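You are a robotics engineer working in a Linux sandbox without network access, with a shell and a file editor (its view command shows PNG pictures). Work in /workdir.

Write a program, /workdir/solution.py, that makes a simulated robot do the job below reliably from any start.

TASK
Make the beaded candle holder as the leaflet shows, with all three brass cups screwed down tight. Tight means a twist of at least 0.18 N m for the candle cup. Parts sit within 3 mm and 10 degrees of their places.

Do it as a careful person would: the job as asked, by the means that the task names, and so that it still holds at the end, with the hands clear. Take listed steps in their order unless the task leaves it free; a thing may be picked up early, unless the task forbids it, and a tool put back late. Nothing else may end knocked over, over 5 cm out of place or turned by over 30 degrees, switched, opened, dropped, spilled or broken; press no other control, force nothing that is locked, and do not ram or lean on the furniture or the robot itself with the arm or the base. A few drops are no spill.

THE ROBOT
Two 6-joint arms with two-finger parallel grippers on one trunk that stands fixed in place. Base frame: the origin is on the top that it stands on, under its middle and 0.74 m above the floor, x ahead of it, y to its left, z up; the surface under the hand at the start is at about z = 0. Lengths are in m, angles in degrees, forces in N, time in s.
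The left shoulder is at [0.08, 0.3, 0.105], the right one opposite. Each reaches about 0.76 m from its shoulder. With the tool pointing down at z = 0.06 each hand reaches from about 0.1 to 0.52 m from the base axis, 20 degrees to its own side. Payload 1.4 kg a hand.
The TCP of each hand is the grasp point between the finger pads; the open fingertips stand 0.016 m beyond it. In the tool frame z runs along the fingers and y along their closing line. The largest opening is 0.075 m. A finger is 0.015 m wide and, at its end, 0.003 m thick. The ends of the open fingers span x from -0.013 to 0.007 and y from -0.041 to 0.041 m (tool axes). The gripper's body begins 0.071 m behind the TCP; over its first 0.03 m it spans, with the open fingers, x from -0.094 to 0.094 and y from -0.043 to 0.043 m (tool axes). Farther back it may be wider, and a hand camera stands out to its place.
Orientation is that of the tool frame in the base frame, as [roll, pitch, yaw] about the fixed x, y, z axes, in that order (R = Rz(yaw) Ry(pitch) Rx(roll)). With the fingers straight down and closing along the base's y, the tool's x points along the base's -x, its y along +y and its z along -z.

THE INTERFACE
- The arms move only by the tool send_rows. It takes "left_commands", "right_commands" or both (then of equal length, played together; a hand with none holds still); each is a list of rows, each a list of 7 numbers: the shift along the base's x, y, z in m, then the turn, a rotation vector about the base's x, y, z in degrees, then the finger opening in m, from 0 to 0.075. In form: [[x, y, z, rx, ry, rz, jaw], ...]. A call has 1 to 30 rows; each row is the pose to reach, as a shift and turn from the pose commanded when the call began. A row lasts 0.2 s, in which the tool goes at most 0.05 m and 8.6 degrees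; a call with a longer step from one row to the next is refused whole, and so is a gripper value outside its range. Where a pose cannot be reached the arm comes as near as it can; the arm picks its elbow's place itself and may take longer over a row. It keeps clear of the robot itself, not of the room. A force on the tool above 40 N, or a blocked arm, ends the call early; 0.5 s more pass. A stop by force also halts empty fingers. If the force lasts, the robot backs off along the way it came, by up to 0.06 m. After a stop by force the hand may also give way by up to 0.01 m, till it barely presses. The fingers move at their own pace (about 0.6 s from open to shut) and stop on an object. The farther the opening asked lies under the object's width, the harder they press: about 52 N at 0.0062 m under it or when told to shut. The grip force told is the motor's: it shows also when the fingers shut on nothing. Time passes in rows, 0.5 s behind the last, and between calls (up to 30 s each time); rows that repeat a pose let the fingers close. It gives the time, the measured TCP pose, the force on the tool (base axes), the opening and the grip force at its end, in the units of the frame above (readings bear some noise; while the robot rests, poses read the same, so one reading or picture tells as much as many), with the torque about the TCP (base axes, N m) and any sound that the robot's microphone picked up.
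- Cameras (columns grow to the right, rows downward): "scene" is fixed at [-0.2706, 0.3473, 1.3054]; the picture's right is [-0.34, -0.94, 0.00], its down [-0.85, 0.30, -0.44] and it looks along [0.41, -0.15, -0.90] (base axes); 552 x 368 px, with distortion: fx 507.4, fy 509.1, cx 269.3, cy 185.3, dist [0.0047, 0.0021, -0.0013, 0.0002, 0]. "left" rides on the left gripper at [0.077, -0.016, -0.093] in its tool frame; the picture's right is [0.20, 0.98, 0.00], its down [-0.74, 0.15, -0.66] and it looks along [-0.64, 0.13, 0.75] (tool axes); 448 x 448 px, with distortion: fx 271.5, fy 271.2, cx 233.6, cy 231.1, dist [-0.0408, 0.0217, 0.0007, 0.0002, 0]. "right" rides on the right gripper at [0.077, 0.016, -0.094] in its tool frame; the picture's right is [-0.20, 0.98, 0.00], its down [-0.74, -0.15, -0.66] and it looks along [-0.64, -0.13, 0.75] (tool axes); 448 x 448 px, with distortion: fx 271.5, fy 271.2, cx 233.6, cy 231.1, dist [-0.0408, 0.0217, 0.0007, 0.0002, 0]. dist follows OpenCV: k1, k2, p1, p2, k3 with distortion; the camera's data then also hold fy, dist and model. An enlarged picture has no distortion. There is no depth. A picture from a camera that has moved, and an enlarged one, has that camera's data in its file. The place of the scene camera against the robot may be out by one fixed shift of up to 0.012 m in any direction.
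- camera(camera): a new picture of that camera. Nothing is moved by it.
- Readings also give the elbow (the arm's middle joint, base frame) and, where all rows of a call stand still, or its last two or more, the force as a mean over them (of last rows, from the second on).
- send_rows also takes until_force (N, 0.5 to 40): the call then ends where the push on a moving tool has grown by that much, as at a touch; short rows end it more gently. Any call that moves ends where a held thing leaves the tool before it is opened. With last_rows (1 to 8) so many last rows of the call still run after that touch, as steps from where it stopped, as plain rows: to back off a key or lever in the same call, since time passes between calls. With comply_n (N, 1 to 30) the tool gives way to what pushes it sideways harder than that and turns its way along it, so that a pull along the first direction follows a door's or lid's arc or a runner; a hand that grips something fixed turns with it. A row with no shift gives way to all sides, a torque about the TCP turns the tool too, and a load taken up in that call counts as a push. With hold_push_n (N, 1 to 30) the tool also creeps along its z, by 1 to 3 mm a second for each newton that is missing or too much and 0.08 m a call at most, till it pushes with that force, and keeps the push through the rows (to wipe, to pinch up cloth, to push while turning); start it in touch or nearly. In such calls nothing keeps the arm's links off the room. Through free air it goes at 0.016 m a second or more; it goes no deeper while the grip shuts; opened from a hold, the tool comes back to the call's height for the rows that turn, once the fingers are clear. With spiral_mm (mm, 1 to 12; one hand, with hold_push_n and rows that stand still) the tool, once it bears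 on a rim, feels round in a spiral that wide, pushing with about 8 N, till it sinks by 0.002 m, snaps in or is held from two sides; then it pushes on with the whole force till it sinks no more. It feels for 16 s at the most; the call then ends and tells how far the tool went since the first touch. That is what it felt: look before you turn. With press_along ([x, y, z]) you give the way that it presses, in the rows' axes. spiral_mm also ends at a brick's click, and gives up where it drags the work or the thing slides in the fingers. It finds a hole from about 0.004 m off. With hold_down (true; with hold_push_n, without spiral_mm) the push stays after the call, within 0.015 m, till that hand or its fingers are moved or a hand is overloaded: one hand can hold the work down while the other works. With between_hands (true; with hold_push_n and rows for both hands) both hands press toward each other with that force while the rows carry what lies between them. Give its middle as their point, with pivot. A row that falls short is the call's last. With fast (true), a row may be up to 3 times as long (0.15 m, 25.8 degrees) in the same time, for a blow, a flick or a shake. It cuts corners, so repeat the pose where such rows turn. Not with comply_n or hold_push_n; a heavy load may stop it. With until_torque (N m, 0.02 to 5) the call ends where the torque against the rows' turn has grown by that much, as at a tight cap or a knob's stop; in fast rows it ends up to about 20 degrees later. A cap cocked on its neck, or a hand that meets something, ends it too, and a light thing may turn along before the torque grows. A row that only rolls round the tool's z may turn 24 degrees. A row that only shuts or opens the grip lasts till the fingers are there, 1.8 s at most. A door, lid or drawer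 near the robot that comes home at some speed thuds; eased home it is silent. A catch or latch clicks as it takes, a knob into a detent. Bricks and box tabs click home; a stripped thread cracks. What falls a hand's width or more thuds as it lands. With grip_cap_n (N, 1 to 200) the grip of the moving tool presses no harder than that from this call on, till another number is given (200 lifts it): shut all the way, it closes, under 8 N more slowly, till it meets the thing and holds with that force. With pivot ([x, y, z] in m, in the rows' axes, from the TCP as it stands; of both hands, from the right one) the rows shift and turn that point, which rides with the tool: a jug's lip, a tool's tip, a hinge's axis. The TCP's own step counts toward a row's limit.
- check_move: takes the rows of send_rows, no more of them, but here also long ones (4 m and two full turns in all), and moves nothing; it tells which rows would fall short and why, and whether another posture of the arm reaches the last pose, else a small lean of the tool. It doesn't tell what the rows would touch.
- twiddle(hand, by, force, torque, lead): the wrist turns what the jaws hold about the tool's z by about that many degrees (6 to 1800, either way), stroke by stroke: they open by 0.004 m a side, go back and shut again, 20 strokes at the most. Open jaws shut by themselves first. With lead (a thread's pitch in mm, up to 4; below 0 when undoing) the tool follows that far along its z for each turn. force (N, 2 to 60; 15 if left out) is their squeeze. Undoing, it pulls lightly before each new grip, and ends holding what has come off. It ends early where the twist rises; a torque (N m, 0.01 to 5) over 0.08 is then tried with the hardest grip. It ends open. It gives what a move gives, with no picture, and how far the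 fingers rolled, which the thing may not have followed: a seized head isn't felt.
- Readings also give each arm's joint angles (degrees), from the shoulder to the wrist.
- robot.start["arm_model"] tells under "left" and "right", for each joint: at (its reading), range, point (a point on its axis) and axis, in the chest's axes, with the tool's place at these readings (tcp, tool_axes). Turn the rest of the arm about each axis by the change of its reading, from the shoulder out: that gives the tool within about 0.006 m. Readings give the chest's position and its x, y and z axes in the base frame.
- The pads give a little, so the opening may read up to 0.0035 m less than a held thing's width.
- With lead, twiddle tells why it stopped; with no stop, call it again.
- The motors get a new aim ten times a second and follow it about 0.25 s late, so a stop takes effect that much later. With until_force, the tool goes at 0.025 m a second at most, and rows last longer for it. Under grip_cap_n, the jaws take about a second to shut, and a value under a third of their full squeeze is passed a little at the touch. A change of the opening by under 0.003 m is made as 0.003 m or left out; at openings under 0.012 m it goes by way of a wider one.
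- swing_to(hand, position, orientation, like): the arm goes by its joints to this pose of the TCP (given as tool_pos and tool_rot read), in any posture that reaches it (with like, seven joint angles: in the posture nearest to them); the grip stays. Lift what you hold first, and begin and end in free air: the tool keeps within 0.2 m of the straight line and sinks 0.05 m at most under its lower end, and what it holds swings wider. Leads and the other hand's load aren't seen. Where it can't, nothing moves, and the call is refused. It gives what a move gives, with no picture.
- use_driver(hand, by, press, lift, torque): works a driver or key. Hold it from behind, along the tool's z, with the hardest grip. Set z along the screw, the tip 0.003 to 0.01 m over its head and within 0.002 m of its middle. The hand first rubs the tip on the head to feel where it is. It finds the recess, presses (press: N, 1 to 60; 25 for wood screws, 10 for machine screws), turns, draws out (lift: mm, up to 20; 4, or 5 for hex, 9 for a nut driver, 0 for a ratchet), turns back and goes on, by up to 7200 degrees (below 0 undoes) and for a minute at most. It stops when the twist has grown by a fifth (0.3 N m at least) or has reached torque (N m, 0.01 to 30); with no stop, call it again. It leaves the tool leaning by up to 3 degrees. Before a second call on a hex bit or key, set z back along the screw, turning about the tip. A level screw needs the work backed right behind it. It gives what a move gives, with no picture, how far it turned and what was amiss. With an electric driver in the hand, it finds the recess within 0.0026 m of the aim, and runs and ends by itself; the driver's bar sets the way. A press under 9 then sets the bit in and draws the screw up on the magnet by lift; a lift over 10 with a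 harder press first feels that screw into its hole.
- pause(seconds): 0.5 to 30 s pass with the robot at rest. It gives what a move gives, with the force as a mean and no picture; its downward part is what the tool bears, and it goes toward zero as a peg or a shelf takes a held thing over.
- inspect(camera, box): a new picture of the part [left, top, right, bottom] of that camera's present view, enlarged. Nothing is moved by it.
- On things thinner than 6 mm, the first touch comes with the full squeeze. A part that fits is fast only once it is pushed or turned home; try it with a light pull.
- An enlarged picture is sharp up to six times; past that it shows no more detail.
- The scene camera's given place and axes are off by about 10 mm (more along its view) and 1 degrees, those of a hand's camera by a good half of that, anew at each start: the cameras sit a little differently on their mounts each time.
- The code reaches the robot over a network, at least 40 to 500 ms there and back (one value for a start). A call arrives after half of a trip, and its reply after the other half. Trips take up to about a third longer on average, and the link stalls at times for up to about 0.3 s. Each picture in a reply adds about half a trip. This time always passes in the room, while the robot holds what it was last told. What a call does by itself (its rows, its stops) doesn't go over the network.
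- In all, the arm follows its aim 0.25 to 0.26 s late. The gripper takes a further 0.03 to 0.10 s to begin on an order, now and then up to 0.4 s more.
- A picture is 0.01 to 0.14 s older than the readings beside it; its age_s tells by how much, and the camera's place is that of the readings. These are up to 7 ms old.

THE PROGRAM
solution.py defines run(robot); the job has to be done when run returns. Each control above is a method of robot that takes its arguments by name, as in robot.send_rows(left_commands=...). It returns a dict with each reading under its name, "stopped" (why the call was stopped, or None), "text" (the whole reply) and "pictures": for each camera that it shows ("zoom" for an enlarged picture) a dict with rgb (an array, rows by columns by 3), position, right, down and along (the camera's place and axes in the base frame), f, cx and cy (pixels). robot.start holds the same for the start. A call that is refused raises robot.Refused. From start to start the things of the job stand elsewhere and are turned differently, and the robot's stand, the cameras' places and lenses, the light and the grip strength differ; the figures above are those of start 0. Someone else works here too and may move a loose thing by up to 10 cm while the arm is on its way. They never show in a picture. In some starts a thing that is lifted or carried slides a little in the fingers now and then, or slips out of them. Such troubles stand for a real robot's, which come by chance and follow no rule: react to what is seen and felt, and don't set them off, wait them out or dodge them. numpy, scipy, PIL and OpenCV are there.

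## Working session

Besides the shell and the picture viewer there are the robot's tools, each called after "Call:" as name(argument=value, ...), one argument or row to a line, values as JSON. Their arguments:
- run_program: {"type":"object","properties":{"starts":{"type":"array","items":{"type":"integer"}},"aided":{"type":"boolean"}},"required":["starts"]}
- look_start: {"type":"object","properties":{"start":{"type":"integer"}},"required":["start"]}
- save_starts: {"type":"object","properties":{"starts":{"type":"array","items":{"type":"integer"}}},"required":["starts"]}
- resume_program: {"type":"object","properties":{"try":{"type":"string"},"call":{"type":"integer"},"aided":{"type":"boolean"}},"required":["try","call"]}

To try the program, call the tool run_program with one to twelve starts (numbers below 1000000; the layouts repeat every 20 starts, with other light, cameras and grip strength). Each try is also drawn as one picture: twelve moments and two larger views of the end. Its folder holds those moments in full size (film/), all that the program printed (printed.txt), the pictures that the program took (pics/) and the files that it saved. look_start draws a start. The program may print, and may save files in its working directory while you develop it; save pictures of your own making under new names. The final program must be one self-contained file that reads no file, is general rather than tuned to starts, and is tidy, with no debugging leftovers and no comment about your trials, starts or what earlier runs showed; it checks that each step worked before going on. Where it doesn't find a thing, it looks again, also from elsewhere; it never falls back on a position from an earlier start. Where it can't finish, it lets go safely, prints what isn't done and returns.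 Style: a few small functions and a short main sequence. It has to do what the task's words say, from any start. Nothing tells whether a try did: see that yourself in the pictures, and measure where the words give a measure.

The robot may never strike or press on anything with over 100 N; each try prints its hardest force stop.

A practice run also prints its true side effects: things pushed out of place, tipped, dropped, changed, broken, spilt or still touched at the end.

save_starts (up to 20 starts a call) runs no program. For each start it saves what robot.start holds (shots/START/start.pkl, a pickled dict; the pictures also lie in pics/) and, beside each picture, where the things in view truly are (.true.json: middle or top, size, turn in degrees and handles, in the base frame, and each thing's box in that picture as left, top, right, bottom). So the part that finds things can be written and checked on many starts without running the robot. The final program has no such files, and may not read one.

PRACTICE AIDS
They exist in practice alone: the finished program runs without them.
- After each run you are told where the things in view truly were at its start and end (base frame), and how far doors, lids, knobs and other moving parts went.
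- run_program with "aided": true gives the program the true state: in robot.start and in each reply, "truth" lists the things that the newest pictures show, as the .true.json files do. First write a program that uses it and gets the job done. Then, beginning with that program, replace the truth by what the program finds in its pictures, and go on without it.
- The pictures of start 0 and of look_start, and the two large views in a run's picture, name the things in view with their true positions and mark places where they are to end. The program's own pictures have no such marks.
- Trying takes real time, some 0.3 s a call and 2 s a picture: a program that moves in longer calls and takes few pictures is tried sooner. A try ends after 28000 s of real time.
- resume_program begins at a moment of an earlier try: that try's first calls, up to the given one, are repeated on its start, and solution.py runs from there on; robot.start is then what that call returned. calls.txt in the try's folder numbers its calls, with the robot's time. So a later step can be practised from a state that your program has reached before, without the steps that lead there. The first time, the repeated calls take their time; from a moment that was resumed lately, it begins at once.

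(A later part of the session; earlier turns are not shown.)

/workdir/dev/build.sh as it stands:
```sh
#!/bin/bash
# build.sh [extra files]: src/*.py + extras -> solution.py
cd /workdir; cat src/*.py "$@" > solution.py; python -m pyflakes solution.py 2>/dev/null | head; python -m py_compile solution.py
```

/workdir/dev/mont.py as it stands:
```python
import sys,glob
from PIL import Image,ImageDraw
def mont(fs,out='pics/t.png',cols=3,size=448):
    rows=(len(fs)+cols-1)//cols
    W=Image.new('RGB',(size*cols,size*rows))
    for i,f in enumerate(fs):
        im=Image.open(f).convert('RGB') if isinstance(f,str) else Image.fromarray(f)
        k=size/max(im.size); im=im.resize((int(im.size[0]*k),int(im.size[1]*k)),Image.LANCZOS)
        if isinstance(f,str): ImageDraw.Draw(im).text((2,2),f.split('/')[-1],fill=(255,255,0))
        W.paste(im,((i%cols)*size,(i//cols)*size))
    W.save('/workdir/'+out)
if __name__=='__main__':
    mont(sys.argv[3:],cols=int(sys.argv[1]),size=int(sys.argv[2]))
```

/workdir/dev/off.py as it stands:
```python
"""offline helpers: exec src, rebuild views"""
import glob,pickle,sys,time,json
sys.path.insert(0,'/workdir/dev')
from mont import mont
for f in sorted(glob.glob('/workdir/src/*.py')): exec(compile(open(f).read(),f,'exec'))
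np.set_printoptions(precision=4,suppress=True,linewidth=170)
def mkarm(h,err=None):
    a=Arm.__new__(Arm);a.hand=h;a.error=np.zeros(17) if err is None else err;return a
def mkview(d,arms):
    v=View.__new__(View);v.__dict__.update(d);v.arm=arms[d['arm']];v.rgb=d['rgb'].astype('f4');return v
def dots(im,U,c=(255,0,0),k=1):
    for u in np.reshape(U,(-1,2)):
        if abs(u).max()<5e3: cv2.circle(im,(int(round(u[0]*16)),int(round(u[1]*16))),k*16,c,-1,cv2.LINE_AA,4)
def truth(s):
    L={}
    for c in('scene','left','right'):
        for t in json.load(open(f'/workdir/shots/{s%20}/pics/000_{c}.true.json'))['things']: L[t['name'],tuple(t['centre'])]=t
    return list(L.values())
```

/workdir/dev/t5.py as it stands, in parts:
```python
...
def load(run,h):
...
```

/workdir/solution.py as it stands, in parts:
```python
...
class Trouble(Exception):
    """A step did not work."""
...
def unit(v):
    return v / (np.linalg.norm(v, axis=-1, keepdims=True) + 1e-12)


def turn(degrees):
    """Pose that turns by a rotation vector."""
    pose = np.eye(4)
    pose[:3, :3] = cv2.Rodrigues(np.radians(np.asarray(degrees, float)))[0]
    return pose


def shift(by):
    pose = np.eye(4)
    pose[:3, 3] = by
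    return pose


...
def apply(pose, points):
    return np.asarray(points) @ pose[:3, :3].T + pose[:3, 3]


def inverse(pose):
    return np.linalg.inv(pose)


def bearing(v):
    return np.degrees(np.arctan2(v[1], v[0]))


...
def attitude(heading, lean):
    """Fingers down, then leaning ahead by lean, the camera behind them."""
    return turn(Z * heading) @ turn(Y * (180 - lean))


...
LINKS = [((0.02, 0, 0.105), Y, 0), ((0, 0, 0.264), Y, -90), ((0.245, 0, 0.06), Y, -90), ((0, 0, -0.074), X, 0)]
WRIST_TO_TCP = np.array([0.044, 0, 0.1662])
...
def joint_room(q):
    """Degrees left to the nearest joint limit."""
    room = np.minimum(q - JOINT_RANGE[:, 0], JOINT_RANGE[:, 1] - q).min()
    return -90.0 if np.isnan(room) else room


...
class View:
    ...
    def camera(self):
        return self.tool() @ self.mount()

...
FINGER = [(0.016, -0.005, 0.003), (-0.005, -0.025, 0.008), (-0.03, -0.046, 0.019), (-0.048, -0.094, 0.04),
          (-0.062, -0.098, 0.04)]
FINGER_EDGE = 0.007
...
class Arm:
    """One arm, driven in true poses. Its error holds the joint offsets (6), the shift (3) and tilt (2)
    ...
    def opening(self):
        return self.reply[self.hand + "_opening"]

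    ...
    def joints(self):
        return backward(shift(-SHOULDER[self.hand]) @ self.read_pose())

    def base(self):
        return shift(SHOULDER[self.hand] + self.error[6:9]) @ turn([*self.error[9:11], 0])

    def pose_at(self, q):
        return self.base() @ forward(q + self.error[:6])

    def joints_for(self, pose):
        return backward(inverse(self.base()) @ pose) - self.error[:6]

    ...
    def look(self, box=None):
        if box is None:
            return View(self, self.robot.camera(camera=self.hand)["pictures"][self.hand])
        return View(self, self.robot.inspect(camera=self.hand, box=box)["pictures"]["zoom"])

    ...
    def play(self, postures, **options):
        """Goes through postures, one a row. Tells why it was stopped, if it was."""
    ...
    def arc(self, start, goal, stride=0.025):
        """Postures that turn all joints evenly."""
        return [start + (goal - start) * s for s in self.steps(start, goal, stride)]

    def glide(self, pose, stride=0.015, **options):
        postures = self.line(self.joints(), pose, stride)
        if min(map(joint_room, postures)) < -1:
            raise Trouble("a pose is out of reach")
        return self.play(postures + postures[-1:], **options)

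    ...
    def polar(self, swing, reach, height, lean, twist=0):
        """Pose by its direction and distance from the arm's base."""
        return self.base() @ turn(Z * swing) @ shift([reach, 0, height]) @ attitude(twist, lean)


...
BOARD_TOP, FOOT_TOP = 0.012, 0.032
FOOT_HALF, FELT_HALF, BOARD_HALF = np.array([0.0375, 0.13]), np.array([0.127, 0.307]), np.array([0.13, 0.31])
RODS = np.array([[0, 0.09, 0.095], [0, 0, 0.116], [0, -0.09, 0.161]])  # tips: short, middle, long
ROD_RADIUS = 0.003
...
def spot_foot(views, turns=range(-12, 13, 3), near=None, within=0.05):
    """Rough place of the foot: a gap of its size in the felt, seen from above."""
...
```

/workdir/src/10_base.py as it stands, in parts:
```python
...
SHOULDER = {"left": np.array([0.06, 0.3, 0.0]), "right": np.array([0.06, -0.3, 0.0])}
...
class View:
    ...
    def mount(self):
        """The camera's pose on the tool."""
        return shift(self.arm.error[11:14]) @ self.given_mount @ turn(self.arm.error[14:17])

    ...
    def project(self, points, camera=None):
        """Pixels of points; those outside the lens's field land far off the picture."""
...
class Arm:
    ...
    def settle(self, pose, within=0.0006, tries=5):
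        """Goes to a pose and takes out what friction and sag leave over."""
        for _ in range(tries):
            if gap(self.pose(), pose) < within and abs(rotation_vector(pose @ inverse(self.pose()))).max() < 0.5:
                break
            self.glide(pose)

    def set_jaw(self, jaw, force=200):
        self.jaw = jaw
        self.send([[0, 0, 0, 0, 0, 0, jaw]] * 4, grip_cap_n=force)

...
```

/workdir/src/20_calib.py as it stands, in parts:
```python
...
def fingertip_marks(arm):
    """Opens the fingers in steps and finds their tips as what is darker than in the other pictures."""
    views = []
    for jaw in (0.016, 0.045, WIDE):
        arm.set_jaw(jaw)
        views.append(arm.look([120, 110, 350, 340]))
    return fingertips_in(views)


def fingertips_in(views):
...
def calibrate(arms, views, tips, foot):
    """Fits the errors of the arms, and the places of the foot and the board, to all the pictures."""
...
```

View /workdir/pics/t.png

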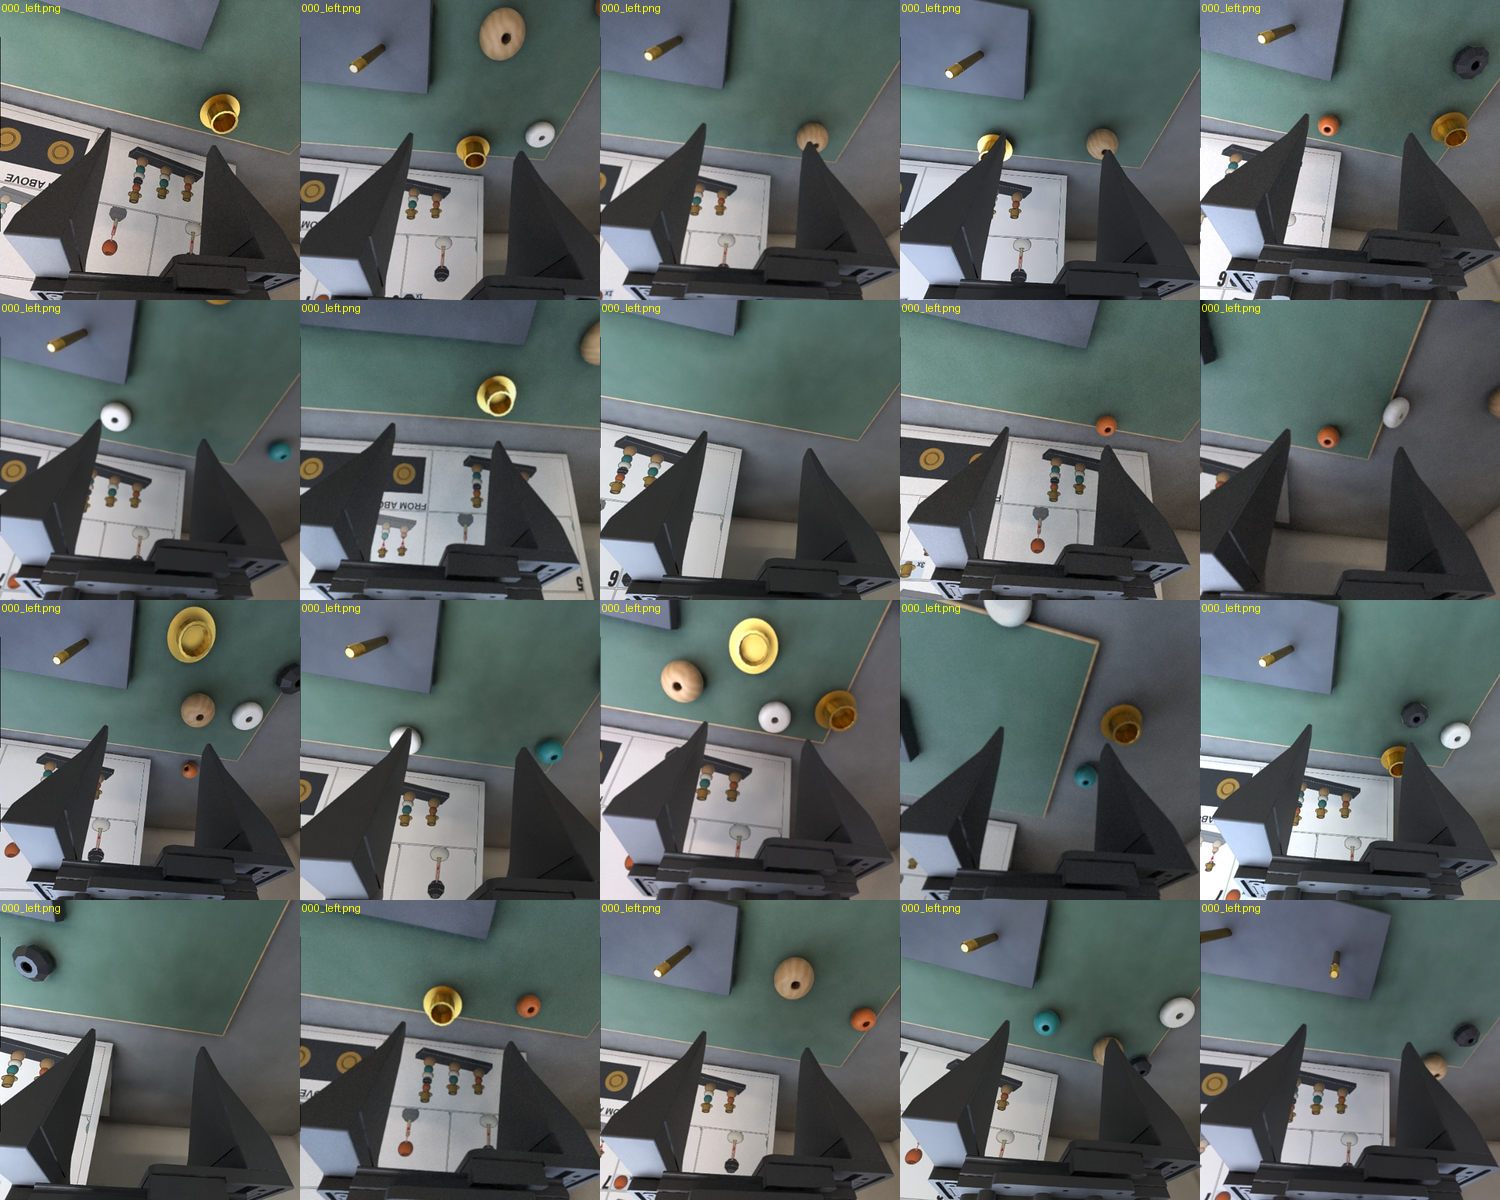

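```bash
cd /workdir && cat > dev/t11.py <<'E'
from off import *
ims=[]
for run in sys.argv[1:]:
    D=pickle.load(open(f'runs/{run}/views.pkl','rb'));arms={h:mkarm(h) for h in SHOULDER}
    for h in arms:
        V=[mkview(d,arms) for d in D[h+'tips']];T=fingertips_in(V)
        for v in V:
            im=v.rgb.astype('u1')
            for t in T:
                if t[0] is v: dots(im,t[2],k=2);dots(im,v.project(t[1],v.mount()),(0,255,255),2)
            ims.append(im)
mont(ims,cols=6,size=260)
E
python dev/t11.py 009_start0 009_start9 009_start13
```

```text
(no output)
```

View /workdir/pics/t.png

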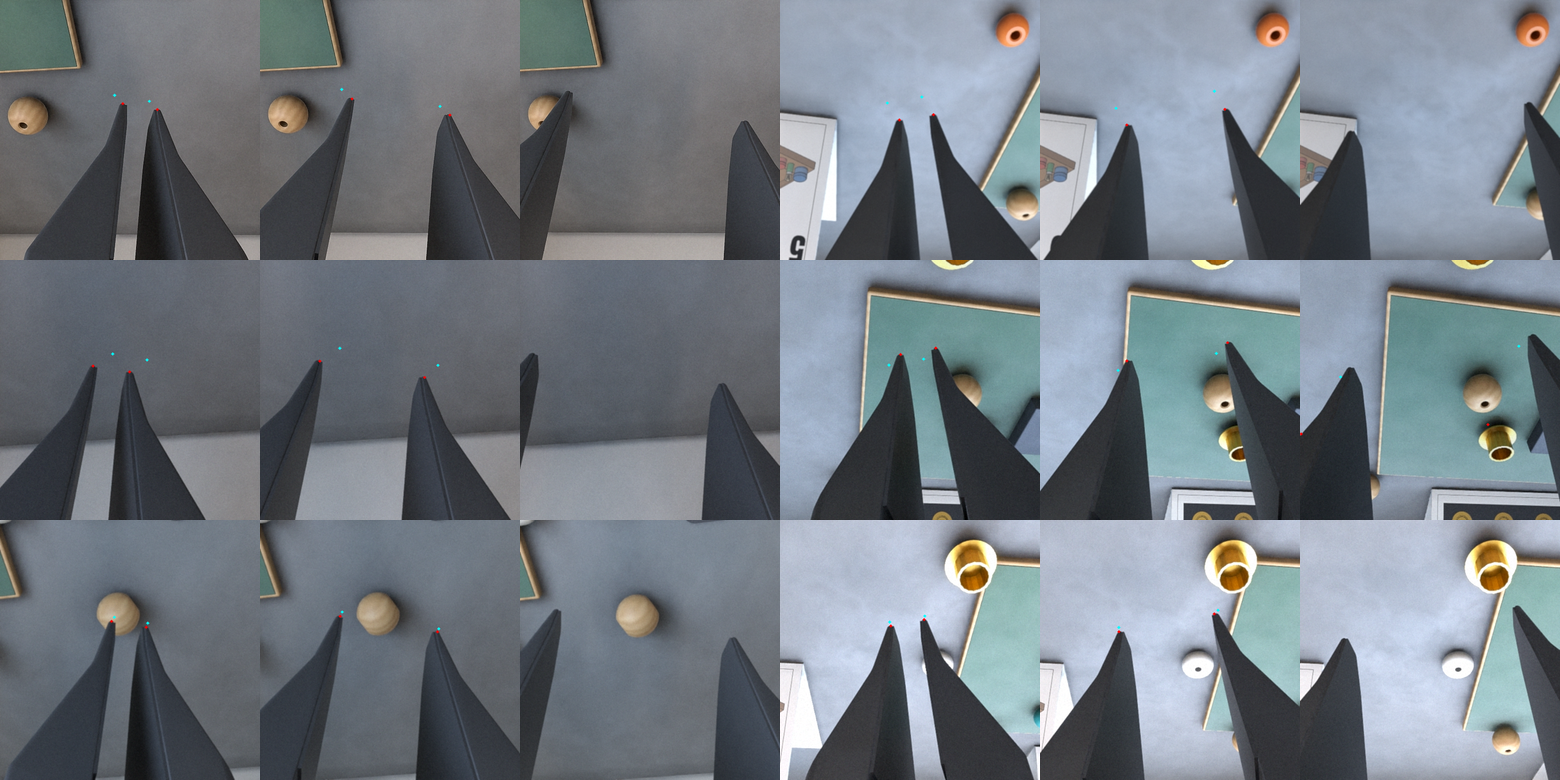

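```bash
cd /workdir && python - <<'E'
import pickle
D=pickle.load(open('runs/009_start0/views.pkl','rb'))
print([d['opening'] for d in D['lefttips']],[d['opening'] for d in D['righttips']])
E
sed -i 's/for jaw in (0.016, 0.045, WIDE):/for jaw in (0.016, 0.038, 0.06):/' src/20_calib.py
cat runs/009_start0/calls.txt | head -70 | cut -c1-150; cat runs/009_start0/printed.txt | head -40 | cut -c1-300
```

```text
[0.012, 0.04, 0.075] [0.0118, 0.0398, 0.0748]
1 2.0 s send_rows
2 3.9 s send_rows
3 6.1 s send_rows
4 8.1 s send_rows
5 10.8 s send_rows
6 11.0 s camera
7 13.5 s send_rows
8 13.7 s camera
9 16.1 s send_rows
10 16.3 s camera
11 18.7 s send_rows
12 18.9 s camera
13 21.1 s send_rows
14 21.3 s camera
15 23.8 s send_rows
16 23.9 s camera
17 26.4 s send_rows
18 26.6 s camera
19 29.0 s send_rows
20 29.3 s camera
21 31.7 s send_rows
22 31.9 s camera
23 33.9 s send_rows
24 34.2 s inspect
25 36.0 s send_rows
26 36.2 s inspect
27 38.1 s send_rows
28 38.3 s inspect
29 43.0 s send_rows
30 43.2 s camera
31 46.1 s send_rows
32 46.3 s camera
33 50.7 s send_rows
34 50.9 s camera
35 53.3 s send_rows
36 53.5 s camera
37 57.6 s send_rows
38 58.9 s send_rows
39 59.1 s camera
40 61.3 s send_rows
41 61.6 s camera
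42 63.8 s send_rows
43 64.0 s camera
44 66.2 s send_rows
45 66.5 s camera
46 68.7 s send_rows
47 68.9 s camera
48 71.3 s send_rows
49 71.6 s camera
50 73.6 s send_rows
51 73.8 s inspect
52 75.7 s send_rows
53 75.9 s inspect
54 77.7 s send_rows
55 77.9 s inspect
56 81.6 s send_rows
57 81.8 s camera
58 85.2 s send_rows
59 85.5 s camera
60 90.3 s send_rows
61 91.2 s send_rows
62 91.4 s camera
63 93.5 s send_rows
64 93.8 s camera
65 98.4 s send_rows
66 98.6 s camera
67 101.1 s send_rows
68 101.3 s camera
69 105.3 s send_rows
[0.31  0.196 0.   ]
None ["right hand out of reach, approached as far as the arm can: row 1 (row 1: the arm would meet the robot's body; short by 0.018 m and 4.0 degrees)"]
```

```bash
cd /workdir && python - <<'E'
import sys;sys.path.insert(0,'dev')
from off import *
for s in range(20):
    T=truth(s);f=[t for t in T if t['name']=='slate foot']
    print(s,f[0]['centre'][:2] if f else None,len([t for t in T if 'bead' in t['name'] or 'cup' in t['name']]),[(t['name'][:5],t['tilt']) for t in T if ('bead' in t['name'] or 'cup' in t['name']) and 0<t['tilt']<180])
E
```

```text
0 [0.305, 0.185] 13 [('candl', 46)]
1 [0.355, 0.135] 12 []
2 [0.355, 0.135] 11 [('facet', 129), ('candl', 1)]
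3 [0.355, 0.135] 12 []
4 [0.355, 0.135] 13 [('large', 61), ('candl', 49)]
5 [0.355, 0.135] 12 [('facet', 56)]
6 [0.305, 0.235] 13 []
7 [0.305, 0.135] 13 [('disc ', 41)]
8 [0.305, 0.185] 13 [('candl', 56)]
9 [0.355, 0.035] 13 [('disc ', 47)]
10 [0.355, 0.135] 13 [('small', 106)]
11 [0.355, 0.135] 12 [('large', 96), ('small', 74)]
12 [0.305, 0.085] 13 []
13 [0.355, 0.135] 12 [('disc ', 40), ('candl', 1)]
14 [0.355, 0.135] 12 [('candl', 6)]
15 [0.305, 0.085] 13 [('candl', 1)]
16 [0.305, 0.185] 13 [('facet', 16)]
17 [0.355, 0.135] 12 [('round', 119)]
18 [0.355, 0.135] 13 []
19 [0.355, 0.185] 12 [('candl', 3)]
```

```bash
cd /workdir && cat > src/30_bench.py <<'E'


# ---------------------------------------------------------------- the table, and keeping clear of what is on it

SIDE = {"left": 1, "right": -1}
TRAVEL_HEIGHT = 0.24


def hand_spheres(opening):
    """Rows of x, y, z and radius that cover the hand and its camera, in the tool frame."""
    rows = [(x, y, z, 0.003) for x in np.linspace(-0.096, 0.008, 7) for y in np.linspace(-0.058, 0.058, 7)
            for z in (-0.063, -0.09)]
    rows += [(0.09 - 0.105 * s, y, -0.106 - 0.019 * s, 0.019 - 0.008 * s) for s in np.linspace(0, 1, 7)
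             for y in (-0.018, 0.018)]
    for z in (0.016, 0.01, 0.003, -0.005, -0.016, -0.03, -0.039, -0.048):
        least, thick = (np.interp(-z, -np.array(FINGER)[:, 0], np.array(FINGER)[:, n]) for n in (1, 2))
        rows += [(x, side * (opening / 2 + y), z, 0) for side in (-1, 1) for y in (0, thick)
                 for x in np.linspace(least, FINGER_EDGE, 2 + int((FINGER_EDGE - least) / 0.012))]
    return np.array(rows)


def arm_spheres(arm, q, hand):
    """Centres and radii of the hand's spheres and of some round the wrist and forearm, at a posture."""
    tool, true = arm.pose_at(q), q + arm.error[:6]
    upper = arm.base() @ turn(Z * true[0]) @ shift(LINKS[0][0]) @ turn(Y * true[1]) @ shift(LINKS[1][0])
    bend = apply(upper @ turn(Y * (true[2] - 90)), LINKS[2][0])
    wrist = apply(tool, [-WRIST_TO_TCP, Z * 0.05 - WRIST_TO_TCP])
    links = np.vstack([np.linspace(upper[:3, 3], bend, 6), wrist])
    return np.vstack([apply(tool, hand[:, :3]), links]), np.append(hand[:, 3], [0.042] * len(links))


class Bench:
    """Both arms, and what is known of the things on the table."""

    def __init__(self, robot):
        self.arms = [Arm(robot, hand) for hand in SHOULDER]
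        self.foot = self.board = None
        self.loose, self.stacks = [], [[], [], []]

    def ground(self, points):
        """Height of the board or the table under points."""
        return BOARD_TOP * (abs(apply(inverse(self.board), points)[..., :2]) < BOARD_HALF).all(-1)

    def stack_top(self, rod):
        return FOOT_TOP + sum(kind.height for kind in self.stacks[rod])

    def posts(self, ignore):
        """Upright cylinders round what stands on the table: x, y, radius and height."""
        rows = [(0, 0, 0.05, 2)] + [(*arm.base()[:2, 3], 0.055, 0.14) for arm in self.arms]
        rows += [(*part.pose[:2, 3], part.kind.bulk, part.pose[2, 3] + part.kind.bulk)
                 for part in self.loose if part is not ignore]
        for rod, tip in enumerate(apply(self.foot, RODS)):
            if rod is not ignore:
                rows += [(*tip[:2], ROD_RADIUS, tip[2]), (*tip[:2], 0.022 * bool(self.stacks[rod]), self.stack_top(rod))]
        return np.array(rows)

    def distance(self, points, ignore=None):
        """How far points are at least from what stands on the table, but for one part or rod."""
        posts = self.posts(ignore)
        aside = np.linalg.norm(points[:, None, :2] - posts[:, :2], axis=2) - posts[:, 2]
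        to_posts = np.maximum(aside, points[:, 2:] - posts[:, 3]).min(1)
        to_foot = (abs(apply(inverse(self.foot), points)) - [*FOOT_HALF, FOOT_TOP]).max(1)
        to_plates = (abs(np.column_stack([points[:, 0] - 0.06, abs(points[:, 1]) - 0.3, points[:, 2]]))
                     - [0.04, 0.1, 0.02]).max(1)
        x, y, z = (points - self.board[:3, 3]).T
        to_leaflet = np.max([0.16 + 0.3 * z - x, abs(y) - 0.285, z - 0.27], axis=0)
        return np.min([to_posts, to_foot, to_plates, to_leaflet], axis=0)

    def clearance(self, arm, q, hand, ignore=None):
        """The arm's least distances from the things, and from the ground."""
        centres, radii = arm_spheres(arm, q, hand)
        to_other_arm = SIDE[arm.hand] * centres[:, 1] + 0.24
        return ((np.minimum(self.distance(centres, ignore), to_other_arm) - radii).min(),
                (centres[:, 2] - self.ground(centres) - radii).min())


def raised(arm, q, reach=0.44):
    """A posture high over the one given, no farther out than reach."""
    out = arm.pose_at(q)[:2, 3] - arm.base()[:2, 3]
    for lean in range(14, 50, 3):
        high = arm.joints_for(arm.polar(q[0], np.clip(np.linalg.norm(out), 0.2, reach), TRAVEL_HEIGHT, lean))
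        if joint_room(high) > 1:
            break
    return np.array([q[0], *high[1:4], q[4] / 2, q[5]])


def travel(bench, arm, goal):
    """Takes the hand to a pose in free air by the simplest way that keeps well clear of everything."""
    start, end = arm.joints(), arm.joints_for(goal)
    hand = np.vstack([hand_spheres(arm.opening()), [0, 0, 0.012, 0.022]])

    def room(q):
        return min(bench.clearance(arm, q, hand))

    up, down = raised(arm, start), raised(arm, end)
    near, far = raised(arm, start, 0.2), raised(arm, end, 0.2)
    needed, ways = min(0.03, room(start), room(end)) - 0.003, []
    for vias in ([], [up], [down], [up, down], [near, far], [up, near, far, down]):
        stops = [start, *vias, end]
        postures = [q for a, b in zip(stops, stops[1:]) for q in arm.arc(a, b)]
        ways.append((min(needed, *map(room, postures)), -len(vias), postures))
        if ways[-1][0] >= needed:
            break
    least, _, postures = max(ways, key=lambda way: way[:2])
    if least < min(needed, 0.005):
        raise Trouble("there is no free way")
    if arm.play(postures + postures[-1:] * 2):
        raise Trouble("the arm was stopped on its way")
E
cat > src/40_survey.py <<'E'


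# ---------------------------------------------------------------- looking round

# Swing, reach, height and lean of the hand for pictures that cover the table; the last shows a plain stretch.
LOOKOUTS = {"left": [(swing, 0.2, 0.24, 20) for swing in (45, 10, -25, -55)]
            + [(swing, 0.15, 0.17, 0) for swing in (-70, -35, 0, 35, 70)],
            "right": [(swing, 0.2, 0.24, 20) for swing in (10, 40, 65)]
            + [(swing, 0.15, 0.17, 0) for swing in (70, 40, 10)]}
REST = {"left": (60, 0.2, 0.24, 20), "right": (0, 0.2, 0.24, 20)}


def sweep(arm, pose):
    """Moves between poses that are above everything on the table."""
    postures = arm.arc(arm.joints(), arm.joints_for(pose))
    if arm.play(postures + postures[-1:] * 2):
        raise Trouble("the arm was stopped on its way")


def look_from(arm, poses):
    views = []
    for pose in poses:
        sweep(arm, pose)
        views.append(arm.look())
    return views


def rise(arm):
    """Lifts the hand straight off the table, then draws it in."""
    out = arm.pose()[:3, 3] - arm.base()[:3, 3]
    arm.glide(arm.polar(bearing(out), min(np.hypot(*out[:2]) - 0.01, 0.38), 0.2, 22))
    sweep(arm, arm.polar(bearing(out), *REST[arm.hand][1:]))


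def poses_facing(arm, spot):
    """Varied poses from which the hand's camera sees a spot on the table."""
    out = spot - SHOULDER[arm.hand]
    for swing, back, height, twist in ((0, 0.09, 0.21, 0), (-32, 0.05, 0.22, 0), (32, 0.05, 0.22, 0),
                                       (15, 0.14, 0.19, -20), (-15, 0.14, 0.19, 20), (0, 0.03, 0.24, 15)):
        place = arm.polar(bearing(out) + swing, np.clip(np.hypot(*out[:2]) - back, 0.17, 0.36), height, 0)[:3, 3]
        heading = bearing(spot - place + unit(out) * 0.1) + twist
        poses = [shift(place) @ attitude(heading, lean) for lean in range(8, 45, 3)]
        yield from [pose for pose in poses if joint_room(arm.joints_for(pose)) > 3 and SIDE[arm.hand] * place[1] > -0.12][:1]


def survey(bench):
    """Looks all over the table with both hands and calibrates them. Returns the pictures."""
    views, tips, foot = [], [], None
    for arm in bench.arms:
        rise(arm)
    for arm in bench.arms:
        views += look_from(arm, [arm.polar(*lookout) for lookout in LOOKOUTS[arm.hand]])
        tips += fingertip_marks(arm)
        foot = spot_foot(views) if foot is None else foot
        if foot is None:
            raise Trouble("the foot is not to be seen")
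        views += look_from(arm, poses_facing(arm, np.array([*foot[:2], FOOT_TOP])))
        sweep(arm, arm.polar(*REST[arm.hand]))
    bench.foot, bench.board, count, misfit = calibrate(bench.arms, views, tips, foot)
    print("calibrated", len(views), len(tips), count, misfit)
    return views
E
cat > dev/wrap.py <<'E'


# ======== development only
import pickle, os, time
np.set_printoptions(precision=4, suppress=True, linewidth=170)
class Counted:
    def __init__(s, robot, n=0): s.r, s.n, s.start, s.Refused, s.truth, s.last = robot, n, robot.start, robot.Refused, robot.start.get('truth'), robot.start
    def __getattr__(s, name):
        def call(**k):
            s.n += 1
            r = getattr(s.r, name)(**k)
            if r.get('truth'): s.truth = r['truth']
            s.last = r
            return r
        return call
def dump_views(views, name='views.pkl'):
    pickle.dump([dict(v.__dict__, arm=v.arm.hand, error=v.arm.error, rgb=v.rgb.astype('u1')) for v in views], open(name, 'wb'))
def save_state(bench, extra=None):
    R = bench.arms[0].robot
    d = dict(bench.__dict__, arms=[{k: v for k, v in a.__dict__.items() if k not in ('robot', 'reply')} for a in bench.arms])
    d['loose'] = [dict(p.__dict__, kind=p.kind.name) for p in bench.loose]
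    d['stacks'] = [[k.name for k in s] for s in bench.stacks]
    pickle.dump((d, extra), open(f'state_{R.n}.pkl', 'wb')); print('STATE', R.n)
def load_state(robot, run, n):
    d, extra = pickle.load(open(f'/workdir/runs/{run}/state_{n}.pkl', 'rb'))
    bench = Bench(Counted(robot, n))
    for a, e in zip(bench.arms, d.pop('arms')): a.__dict__.update(e)
    bench.__dict__.update(d)
    K = {k.name: k for k in KINDS}
    bench.stacks = [[K[k] for k in s] for s in d['stacks']]
    bench.loose = []
    for p in d['loose']:
        part = Part.__new__(Part); part.__dict__.update(p, kind=K[p['kind']]); bench.loose.append(part)
    return bench, extra
E
cat > src/25_parts.py <<'E'


class Kind:
    def __init__(self, name, radius, height):
        self.name, self.radius, self.height, self.bulk = name, radius, height, radius


KINDS = LARGE, SMALL, DISC, ROUND, FACETED, CUP = (
    Kind("large bead", 0.019, 0.033), Kind("small bead", 0.013, 0.021), Kind("disc bead", 0.018, 0.016),
    Kind("round bead", 0.015, 0.026), Kind("faceted bead", 0.015, 0.024), Kind("candle cup", 0.0215, 0.036))


class Part:
    def __init__(self, kind, pose):
        self.kind, self.pose = kind, pose
E
cat > dev/e5.py <<'E'
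def run(robot):
    R=Counted(robot);b=Bench(R)
    V=survey(b);dump_views(V)
    print(b.foot[:3,3],bearing(b.foot[:,0]),b.board[:3,3])
    for a in b.arms: print(a.hand,a.error[:6].round(1),(a.error[6:9]*1e3).round(1),a.error[9:11].round(1),(a.error[11:14]*1e3).round(1),a.error[14:].round(1))
    R.camera(camera='scene')
    save_state(b,R.truth)
E
dev/build.sh dev/wrap.py dev/e5.py
```

```text
(no output)
```

Call:
run_program(
  starts=[6,12],
  aided=true,
)

```text
start 6: the program ran to its end; ended at 117 s after 70 calls; force stops 0; side effects: none; picture: runs/010_start6/film.png
truly, at the start (base frame, m): large bead middle [0.231, -0.008, 0.029], turned 60.0 degrees; small bead middle [0.154, 0.565, 0.011], turned -131.0 degrees; large bead middle [0.333, 0.44, 0.029], turned 177.0 degrees; disc bead middle [0.316, -0.122, 0.008], turned -58.0 degrees; round bead middle [0.139, 0.138, 0.013], turned -8.0 degrees; large bead middle [0.504, -0.167, 0.017], turned -5.0 degrees; round bead middle [0.194, 0.101, 0.025], turned 68.0 degrees; disc bead middle [0.335, 0.577, 0.008], turned -179.0 degrees; faceted bead middle [0.15, 0.419, 0.012], turned -134.0 degrees; small bead middle [0.234, 0.17, 0.023], turned -112.0 degrees; candle cup middle [0.394, 0.35, 0.03], turned -146.0 degrees; candle cup middle [0.306, 0.026, 0.03], turned -152.0 degrees; candle cup middle [0.396, 0.064, 0.03], turned 24.0 degrees; slate foot middle [0.305, 0.235, 0.086], turned -90.0 degrees; candle board middle [0.305, 0.235, 0.006], turned -90.0 degrees; polish bottle middle [0.195, -0.41, 0.041], turned -90.0 degrees
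truly, at the end (base frame, m): large bead middle [0.231, -0.008, 0.029], turned 60.0 degrees; large bead middle [0.333, 0.44, 0.029], turned 177.0 degrees; disc bead middle [0.316, -0.122, 0.008], turned -58.0 degrees; round bead middle [0.139, 0.138, 0.013], turned -8.0 degrees; large bead middle [0.504, -0.167, 0.017], turned -5.0 degrees; round bead middle [0.194, 0.101, 0.025], turned 68.0 degrees; disc bead middle [0.335, 0.577, 0.008], turned -179.0 degrees; faceted bead middle [0.15, 0.419, 0.012], turned -134.0 degrees; small bead middle [0.234, 0.17, 0.023], turned -112.0 degrees; candle cup middle [0.394, 0.35, 0.03], turned -146.0 degrees; candle cup middle [0.306, 0.026, 0.03], turned -152.0 degrees; candle cup middle [0.396, 0.064, 0.03], turned 24.0 degrees; polish bottle middle [0.195, -0.41, 0.041], turned -90.0 degrees; care kit leaflet middle [0.414, -0.465, 0.133], turned -90.0 degrees; slate foot middle [0.305, 0.235, 0.086], turned -90.0 degrees; candle board middle [0.305, 0.235, 0.006], turned -90.0 degrees
calibrated 25 6 3757 0.32031439536301526
[0.2947 0.2369 0.    ] -0.04533050397894023 [0.2942 0.2363 0.    ]
left [-0.2  0.6 -0.9  1.6  0.1  7.2] [-5.1 -1.2 -5. ] [ 0. -1.] [ 3.1  6.4 -2.7] [-0.1  0.4  0.2]
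right [ 0.   0.4 -1.8  5.3 -0.4 -0.9] [ 5.3  0.5 -3. ] [-0.9 -0.3] [ 8.7 -1.1 -8.7] [0.  0.3 0.3]
STATE 70

start 12: the program ran to its end; ended at 103 s after 66 calls; force stops 0; side effects: none; picture: runs/010_start12/film.png
truly, at the start (base frame, m): large bead middle [0.392, -0.05, 0.029], turned 156.0 degrees; small bead middle [0.293, 0.285, 0.023], turned 103.0 degrees; large bead middle [0.384, 0.222, 0.029], turned 86.0 degrees; disc bead middle [0.455, -0.208, 0.008], turned -116.0 degrees; round bead middle [0.276, 0.417, 0.013], turned 51.0 degrees; large bead middle [0.271, -0.275, 0.017], turned 30.0 degrees; round bead middle [0.153, -0.037, 0.013], turned 119.0 degrees; disc bead middle [0.407, 0.32, 0.02], turned 5.0 degrees; faceted bead middle [0.156, 0.108, 0.012], turned -62.0 degrees; small bead middle [0.218, -0.145, 0.023], turned 138.0 degrees; candle cup middle [0.384, 0.381, 0.03], turned 101.0 degrees; candle cup middle [0.343, 0.284, 0.03], turned 90.0 degrees; candle cup middle [0.144, 0.231, 0.018], turned 37.0 degrees; candle holder leaflet middle [0.561, 0.149, 0.133], turned -91.0 degrees; slate foot middle [0.305, 0.085, 0.086], turned -90.0 degrees; candle board middle [0.305, 0.085, 0.006], turned -90.0 degrees
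truly, at the end (base frame, m): large bead middle [0.392, -0.05, 0.029], turned 156.0 degrees; small bead middle [0.293, 0.285, 0.023], turned 103.0 degrees; large bead middle [0.384, 0.222, 0.029], turned 86.0 degrees; disc bead middle [0.455, -0.208, 0.008], turned -116.0 degrees; round bead middle [0.276, 0.417, 0.013], turned 51.0 degrees; large bead middle [0.271, -0.275, 0.017], turned 30.0 degrees; round bead middle [0.153, -0.037, 0.013], turned 119.0 degrees; disc bead middle [0.407, 0.32, 0.02], turned 5.0 degrees; faceted bead middle [0.156, 0.108, 0.012], turned -62.0 degrees; small bead middle [0.218, -0.145, 0.023], turned 138.0 degrees; candle cup middle [0.384, 0.381, 0.03], turned 101.0 degrees; candle cup middle [0.343, 0.284, 0.03], turned 90.0 degrees; candle cup middle [0.144, 0.231, 0.018], turned 37.0 degrees; polish bottle middle [0.195, -0.56, 0.041], turned -90.0 degrees; care kit leaflet middle [0.414, -0.615, 0.133], turned -90.0 degrees; oil vial middle [0.095, -0.595, 0.034], turned -90.0 degrees
calibrated 23 6 3081 0.3176259258500073
[0.2982 0.0839 0.    ] 0.5317937535496585 [0.2978 0.084  0.    ]
left [ 0.3  0.9 -0.2  5.3 -1.   0.7] [15.7  4.  -5.6] [ 0.3 -1. ] [ 1.8 -2.9 -5.1] [-0.   0.4 -0. ]
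right [ 0.1  0.3 -1.  -1.9  0.8  0.2] [-14.2  -5.4   1.1] [-0.5 -0.4] [ 7.5  3.2 -3.3] [ 0.1 -0.2 -0.2]
STATE 66
```

```bash
cd /workdir && cat > dev/x.py <<'E'

def tpos(b,t):
    f=b.tf;c=np.array(t['centre'])-[f[0],f[1],0]
    return apply(b.foot,c)
def begin(robot,run,n):
    b,T=load_state(robot,run,n)
    if not b.loose:
        b.tf=[t for t in T if t['name']=='slate foot'][0]['centre']
        K={k.name:k for k in KINDS}
        b.loose=[Part(K[t['name']],shift(tpos(b,t))) for t in T if t['name'] in K]
    return b,b.arms[0],b.arms[0].robot
def near(b,name,p):
    R=b.arms[0].robot
    L=[t for t in R.truth if t['name']==name]
    if not L: return None
    return min(L,key=lambda t:np.linalg.norm(tpos(b,t)-p))
def say(a,tag='',ref=None):
    p=a.pose()[:3,3] if ref is None else apply(a.pose(),ref)
    r=a.reply;h=a.hand
    print(a.robot.n,tag,(p*1e3).round(1),'F',r[h+'_wrist_force'],'M',r[h+'_moment'],'o',r[h+'_opening'],'g',r[h+'_grasp_force'],r['stopped'] or '',r.get('sound') or '')
ZOOM=[150,140,310,300]
def pick(b,a,name,xy,lean,grip,force,dz=0):
    part=min((p for p in b.loose if p.kind.name==name),key=lambda p:np.linalg.norm(p.pose[:2,3]-xy))
    c=part.pose[:3,3]+Z*dz;head=bearing(c-a.base()[:3,3])
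    g=shift(c)@attitude(head,lean)@shift(-np.array(grip))
    a.set_jaw(2*part.kind.radius+.014)
    travel(b,a,shift(Z*.06)@g);a.settle(shift(Z*.03)@g);a.look()
    a.glide(g,.008);a.settle(g);say(a,'at',grip);print(c*1e3);a.look(ZOOM)
    a.set_jaw(0,force);say(a,'shut',grip);a.look(ZOOM)
    a.glide(shift(Z*.06)@g);say(a,'up',grip);a.look(ZOOM)
    t=near(b,name,apply(a.pose(),grip));print('in hand',apply(inverse(a.pose()),tpos(b,t))*1e3,t['tilt'])
    b.loose.remove(part);return part
E
cat > dev/e6.py <<'E'
def run(robot):
    b,a,R=begin(robot,'010_start6',70)
    grip=np.array([0,0,.007])
    part=pick(b,a,'large bead',[.333,.44],25,grip,20)
    tip=apply(b.foot,RODS[0]);head=bearing(tip-a.base()[:3,3])
    def at(z,d=(0,0)): return shift([tip[0]+d[0],tip[1]+d[1],z])@attitude(head,25)@shift(-grip)
    z0=tip[2]+.0165
    travel(b,a,at(z0+.04));a.glide(at(z0+.005));a.settle(at(z0+.005));say(a,'over',grip);print(tip*1e3)
    a.look();a.look(ZOOM);t=near(b,'large bead',tip);print(tpos(b,t)*1e3,t['tilt'])
    save_state(b)
    for k in range(4):
        a.glide(shift(Z*-.004)@a.pose(),.002,until_force=8);say(a,'down',grip)
    a.look(ZOOM)
    a.glide(at(FOOT_TOP+.0165-.003),.004,until_force=8);say(a,'down',grip)
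    print(a.reply['text'])
    a.look();t=near(b,'large bead',tip);print(tpos(b,t)*1e3,t['tilt'])
    a.set_jaw(.05);a.glide(at(z0+.03));say(a,'up',grip);a.look()
    b.stacks[0].append(LARGE)
    save_state(b)
E
dev/build.sh dev/wrap.py dev/x.py dev/e6.py
```

```text
(no output)
```

Call:
resume_program(
  try="010_start6",
  call=70,
  aided=true,
)

```text
start 6: the program ran to its end; ended at 165 s after 34 calls; force stops 0; side effects: none; picture: runs/011_start6/film.png
truly, at the start (base frame, m): large bead middle [0.231, -0.008, 0.029], turned 60.0 degrees; small bead middle [0.154, 0.565, 0.011], turned -131.0 degrees; large bead middle [0.333, 0.44, 0.029], turned 177.0 degrees; disc bead middle [0.316, -0.122, 0.008], turned -58.0 degrees; round bead middle [0.139, 0.138, 0.013], turned -8.0 degrees; large bead middle [0.504, -0.167, 0.017], turned -5.0 degrees; round bead middle [0.194, 0.101, 0.025], turned 68.0 degrees; disc bead middle [0.335, 0.577, 0.008], turned -179.0 degrees; faceted bead middle [0.15, 0.419, 0.012], turned -134.0 degrees; small bead middle [0.234, 0.17, 0.023], turned -112.0 degrees; candle cup middle [0.394, 0.35, 0.03], turned -146.0 degrees; candle cup middle [0.306, 0.026, 0.03], turned -152.0 degrees; candle cup middle [0.396, 0.064, 0.03], turned 24.0 degrees; slate foot middle [0.305, 0.235, 0.086], turned -90.0 degrees; candle board middle [0.305, 0.235, 0.006], turned -90.0 degrees; polish bottle middle [0.195, -0.41, 0.041], turned -90.0 degrees
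truly, at the end (base frame, m): large bead middle [0.231, -0.008, 0.029], turned 60.0 degrees; small bead middle [0.154, 0.565, 0.011], turned -131.0 degrees; large bead middle [0.305, 0.325, 0.049], turned 153.0 degrees; disc bead middle [0.316, -0.122, 0.008], turned -58.0 degrees; round bead middle [0.139, 0.138, 0.013], turned -8.0 degrees; large bead middle [0.504, -0.167, 0.017], turned -5.0 degrees; round bead middle [0.194, 0.101, 0.025], turned 68.0 degrees; disc bead middle [0.335, 0.577, 0.008], turned -179.0 degrees; faceted bead middle [0.15, 0.419, 0.012], turned -134.0 degrees; small bead middle [0.234, 0.17, 0.023], turned -112.0 degrees; candle cup middle [0.394, 0.35, 0.03], turned -146.0 degrees; candle cup middle [0.306, 0.026, 0.03], turned -152.0 degrees; candle cup middle [0.396, 0.064, 0.03], turned 24.0 degrees; slate foot middle [0.305, 0.235, 0.086], turned -90.0 degrees; candle board middle [0.305, 0.235, 0.006], turned -90.0 degrees; polish bottle middle [0.195, -0.41, 0.041], turned -90.0 degrees
83 at [322.9 442.1  28.5] F [0.1, 0.8, 0.5] M [-0.02, 0.02, -0.03] o 0.0522 g 0.0  
[322.8961 441.9094  29.    ]
85 shut [323.1 442.   28.5] F [0.6, 1.2, -0.2] M [-0.02, 0.02, 0.01] o 0.0357 g 15.5  
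87 up [321.6 441.8  87.2] F [0.1, -0.1, -1.2] M [0.0, -0.07, 0.03] o 0.0357 g 16.0  
in hand [-0.5312 -1.3767  7.4935] 0
92 over [295.  326.7 116.1] F [-1.4, -1.5, -2.6] M [0.0, -0.06, 0.01] o 0.0357 g 16.4  
[294.8052 326.9316  95.    ]
[296.8044 325.93   116.    ] 1
STATE 94
95 down [295.  327.7 113.8] F [0.4, -0.5, 1.1] M [0.02, 0.03, 0.03] o 0.0357 g 15.7  
96 down [293.7 327.8 109.3] F [3.5, 0.2, 1.8] M [0.03, 0.07, 0.01] o 0.0357 g 18.0  
97 down [294.1 327.8 106.7] F [0.7, 0.4, 1.4] M [0.01, 0.06, 0.03] o 0.0355 g 17.4  
98 down [293.7 328.  102. ] F [-0.1, -0.7, 1.2] M [0.01, 0.04, -0.03] o 0.0355 g 17.1  
100 down [294.4 327.7  48.1] F [-0.7, 1.0, 2.6] M [-0.07, 0.03, -0.02] o 0.0355 g 16.1  
time_s: 159.7
left_tool_pos: [0.3008, 0.3234, 0.0547]
left_tool_rot: [-176.7, 25.1, -165.3]
left_wrist_force: [-0.7, 1.0, 2.6]
left_moment: [-0.07, 0.03, -0.02]
left_opening: 0.0355
left_grasp_force: 16.1
left_joint angles: [-6.7, -18.8, 0.0, 137.4, 36.2, 90.1, 7.2]
left_elbow: [-0.005, 0.2919, 0.3551]
right_tool_pos: [0.2588, -0.3002, 0.2444]
right_tool_rot: [-179.9, 20.8, -179.8]
right_wrist_force: [1.0, -0.5, -0.1]
right_moment: [-0.01, -0.02, 0.03]
right_opening: 0.06
right_grasp_force: 0.0
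right_joint angles: [0.0, -18.1, 0.0, 91.2, 86.1, 90.0, -0.2]
right_elbow: [-0.002, -0.2998, 0.3561]
left joints allow a turn about the tool's z of: [130.0, -120.0]
chest position: [-0.0001, -0.0001, 0.1049]
chest axes: [[1.0, 0.0, 0.0], [0.0, 1.0, 0.0], [0.0, 0.0, 1.0]]
[294.8052 326.9316  49.    ] 2
103 up [297.2 326.9 137.8] F [-1.6, 0.2, -1.2] M [0.0, -0.03, 0.0] o 0.0495 g 0.1  
STATE 104
```

```bash
cd /workdir && ls runs/011_start6/pics/*.png | tr '\n' ' '; python dev/mont.py 5 310 $(ls runs/011_start6/pics/*.png | grep -v 000_)
```

```text
runs/011_start6/pics/087_scene.png runs/011_start6/pics/096_left.png runs/011_start6/pics/103_zoom.png runs/011_start6/pics/106_zoom.png runs/011_start6/pics/108_zoom.png runs/011_start6/pics/114_left.png runs/011_start6/pics/115_zoom.png runs/011_start6/pics/121_zoom.png runs/011_start6/pics/123_left.png runs/011_start6/pics/127_left.png 
```

View /workdir/pics/t.png

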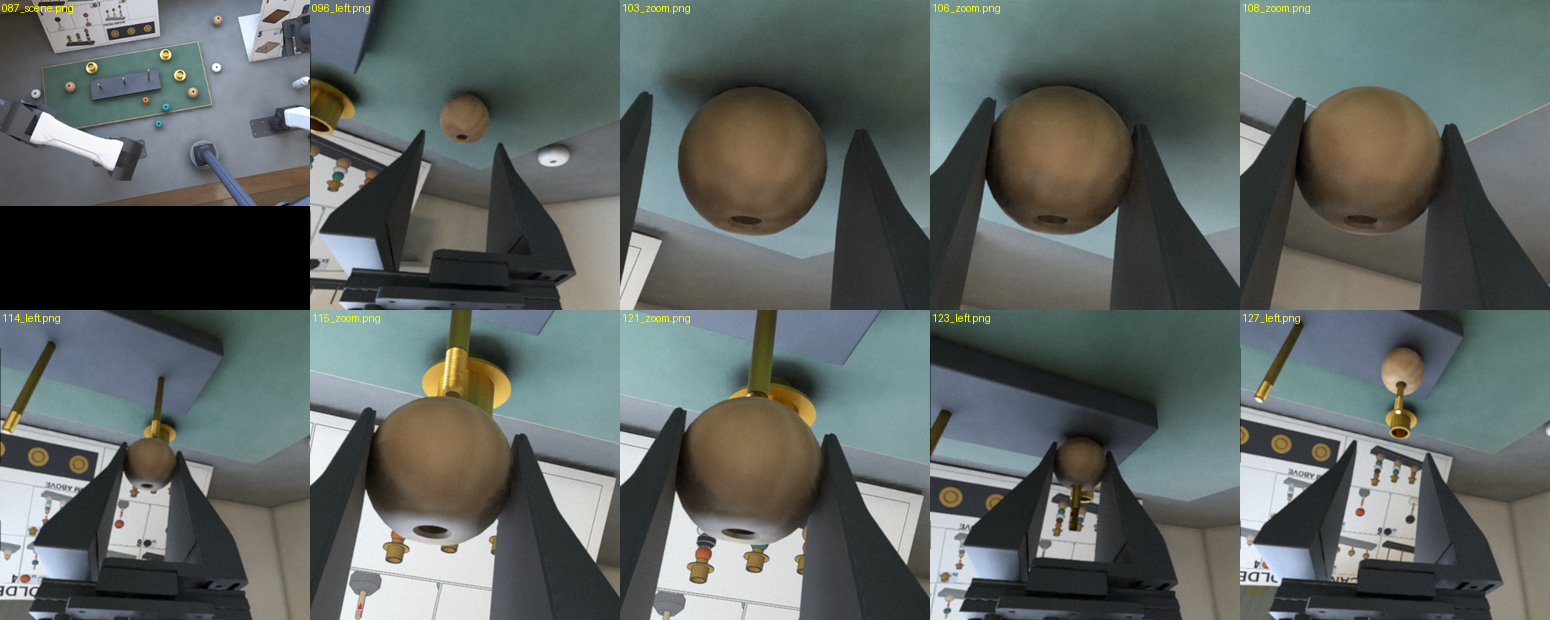

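```bash
cd /workdir && tail -3 runs/011_start6/calls.txt; python - <<'E'
p='dev/x.py';s=open(p).read()
s=s.replace('''    g=shift(c)@attitude(head,lean)@shift(-np.array(grip))
''','''    G=[shift(c)@attitude(head+d,lean)@shift(-np.array(grip)) for d in (0,15,-15,30,-30,45,-45,60,-60,90,-90)]
    H=hand_spheres(2*part.kind.radius+.014)
    g=max(G,key=lambda g:min(.015,b.clearance(a,a.joints_for(g),H,part)[0]) if joint_room(a.joints_for(g))>2 else -1)
''')
s+='''
def over(b,a,rod,grip,lean,z,d=(0,0),twist=0):
    tip=apply(b.foot,RODS[rod]);head=bearing(tip-a.base()[:3,3])
    return shift([tip[0]+d[0],tip[1]+d[1],z])@attitude(head+twist,lean)@shift(-np.array(grip))
def thread(b,a,part,rod,grip,lean=25):
    z0=RODS[rod][2]+part.kind.height/2
    at=lambda z:over(b,a,rod,grip,lean,z)
    travel(b,a,at(z0+.03));a.glide(at(z0+.005));a.settle(at(z0+.005));say(a,'over',grip);tip=apply(b.foot,RODS[rod])
    a.look(ZOOM);t=near(b,part.kind.name,tip);print('off',(tpos(b,t)-tip)*1e3,t['tilt'])
    a.glide(at(max(b.stack_top(rod)+part.kind.height/2,RODS[rod][2]-.06)),.004,until_force=10);say(a,'down',grip)
    a.set_jaw(2*part.kind.radius+.012);a.glide(at(z0+.02));a.look();t=near(b,part.kind.name,tip);print('off',(tpos(b,t)-tip)*1e3,t['tilt'])
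    b.stacks[rod].append(part.kind)
'''
open(p,'w').write(s)
E
cat > dev/e6.py <<'E'
def run(robot):
    b,a,R=begin(robot,'011_start6',104)
    grip=np.array([0,0,.01])
    part=pick(b,a,'small bead',[.234,.17],25,grip,20)
    thread(b,a,part,0,grip)
    save_state(b)
    grip=np.array([-.002,0,.007])
    part=pick(b,a,'candle cup',[.306,.026],25,grip,30,dz=.009)
    z0=.095+.027
    at=lambda z:over(b,a,0,grip,25,z)
    travel(b,a,at(z0+.03));a.glide(at(z0+.004));a.settle(at(z0+.004));say(a,'over',grip);tip=apply(b.foot,RODS[0])
    a.look(ZOOM);t=near(b,part.kind.name,tip);print('off',(tpos(b,t)-tip)*1e3,t['tilt'])
    save_state(b)
E
dev/build.sh dev/wrap.py dev/x.py dev/e6.py
```

```text
102 161.8 s send_rows
103 164.1 s send_rows
104 164.4 s camera
```

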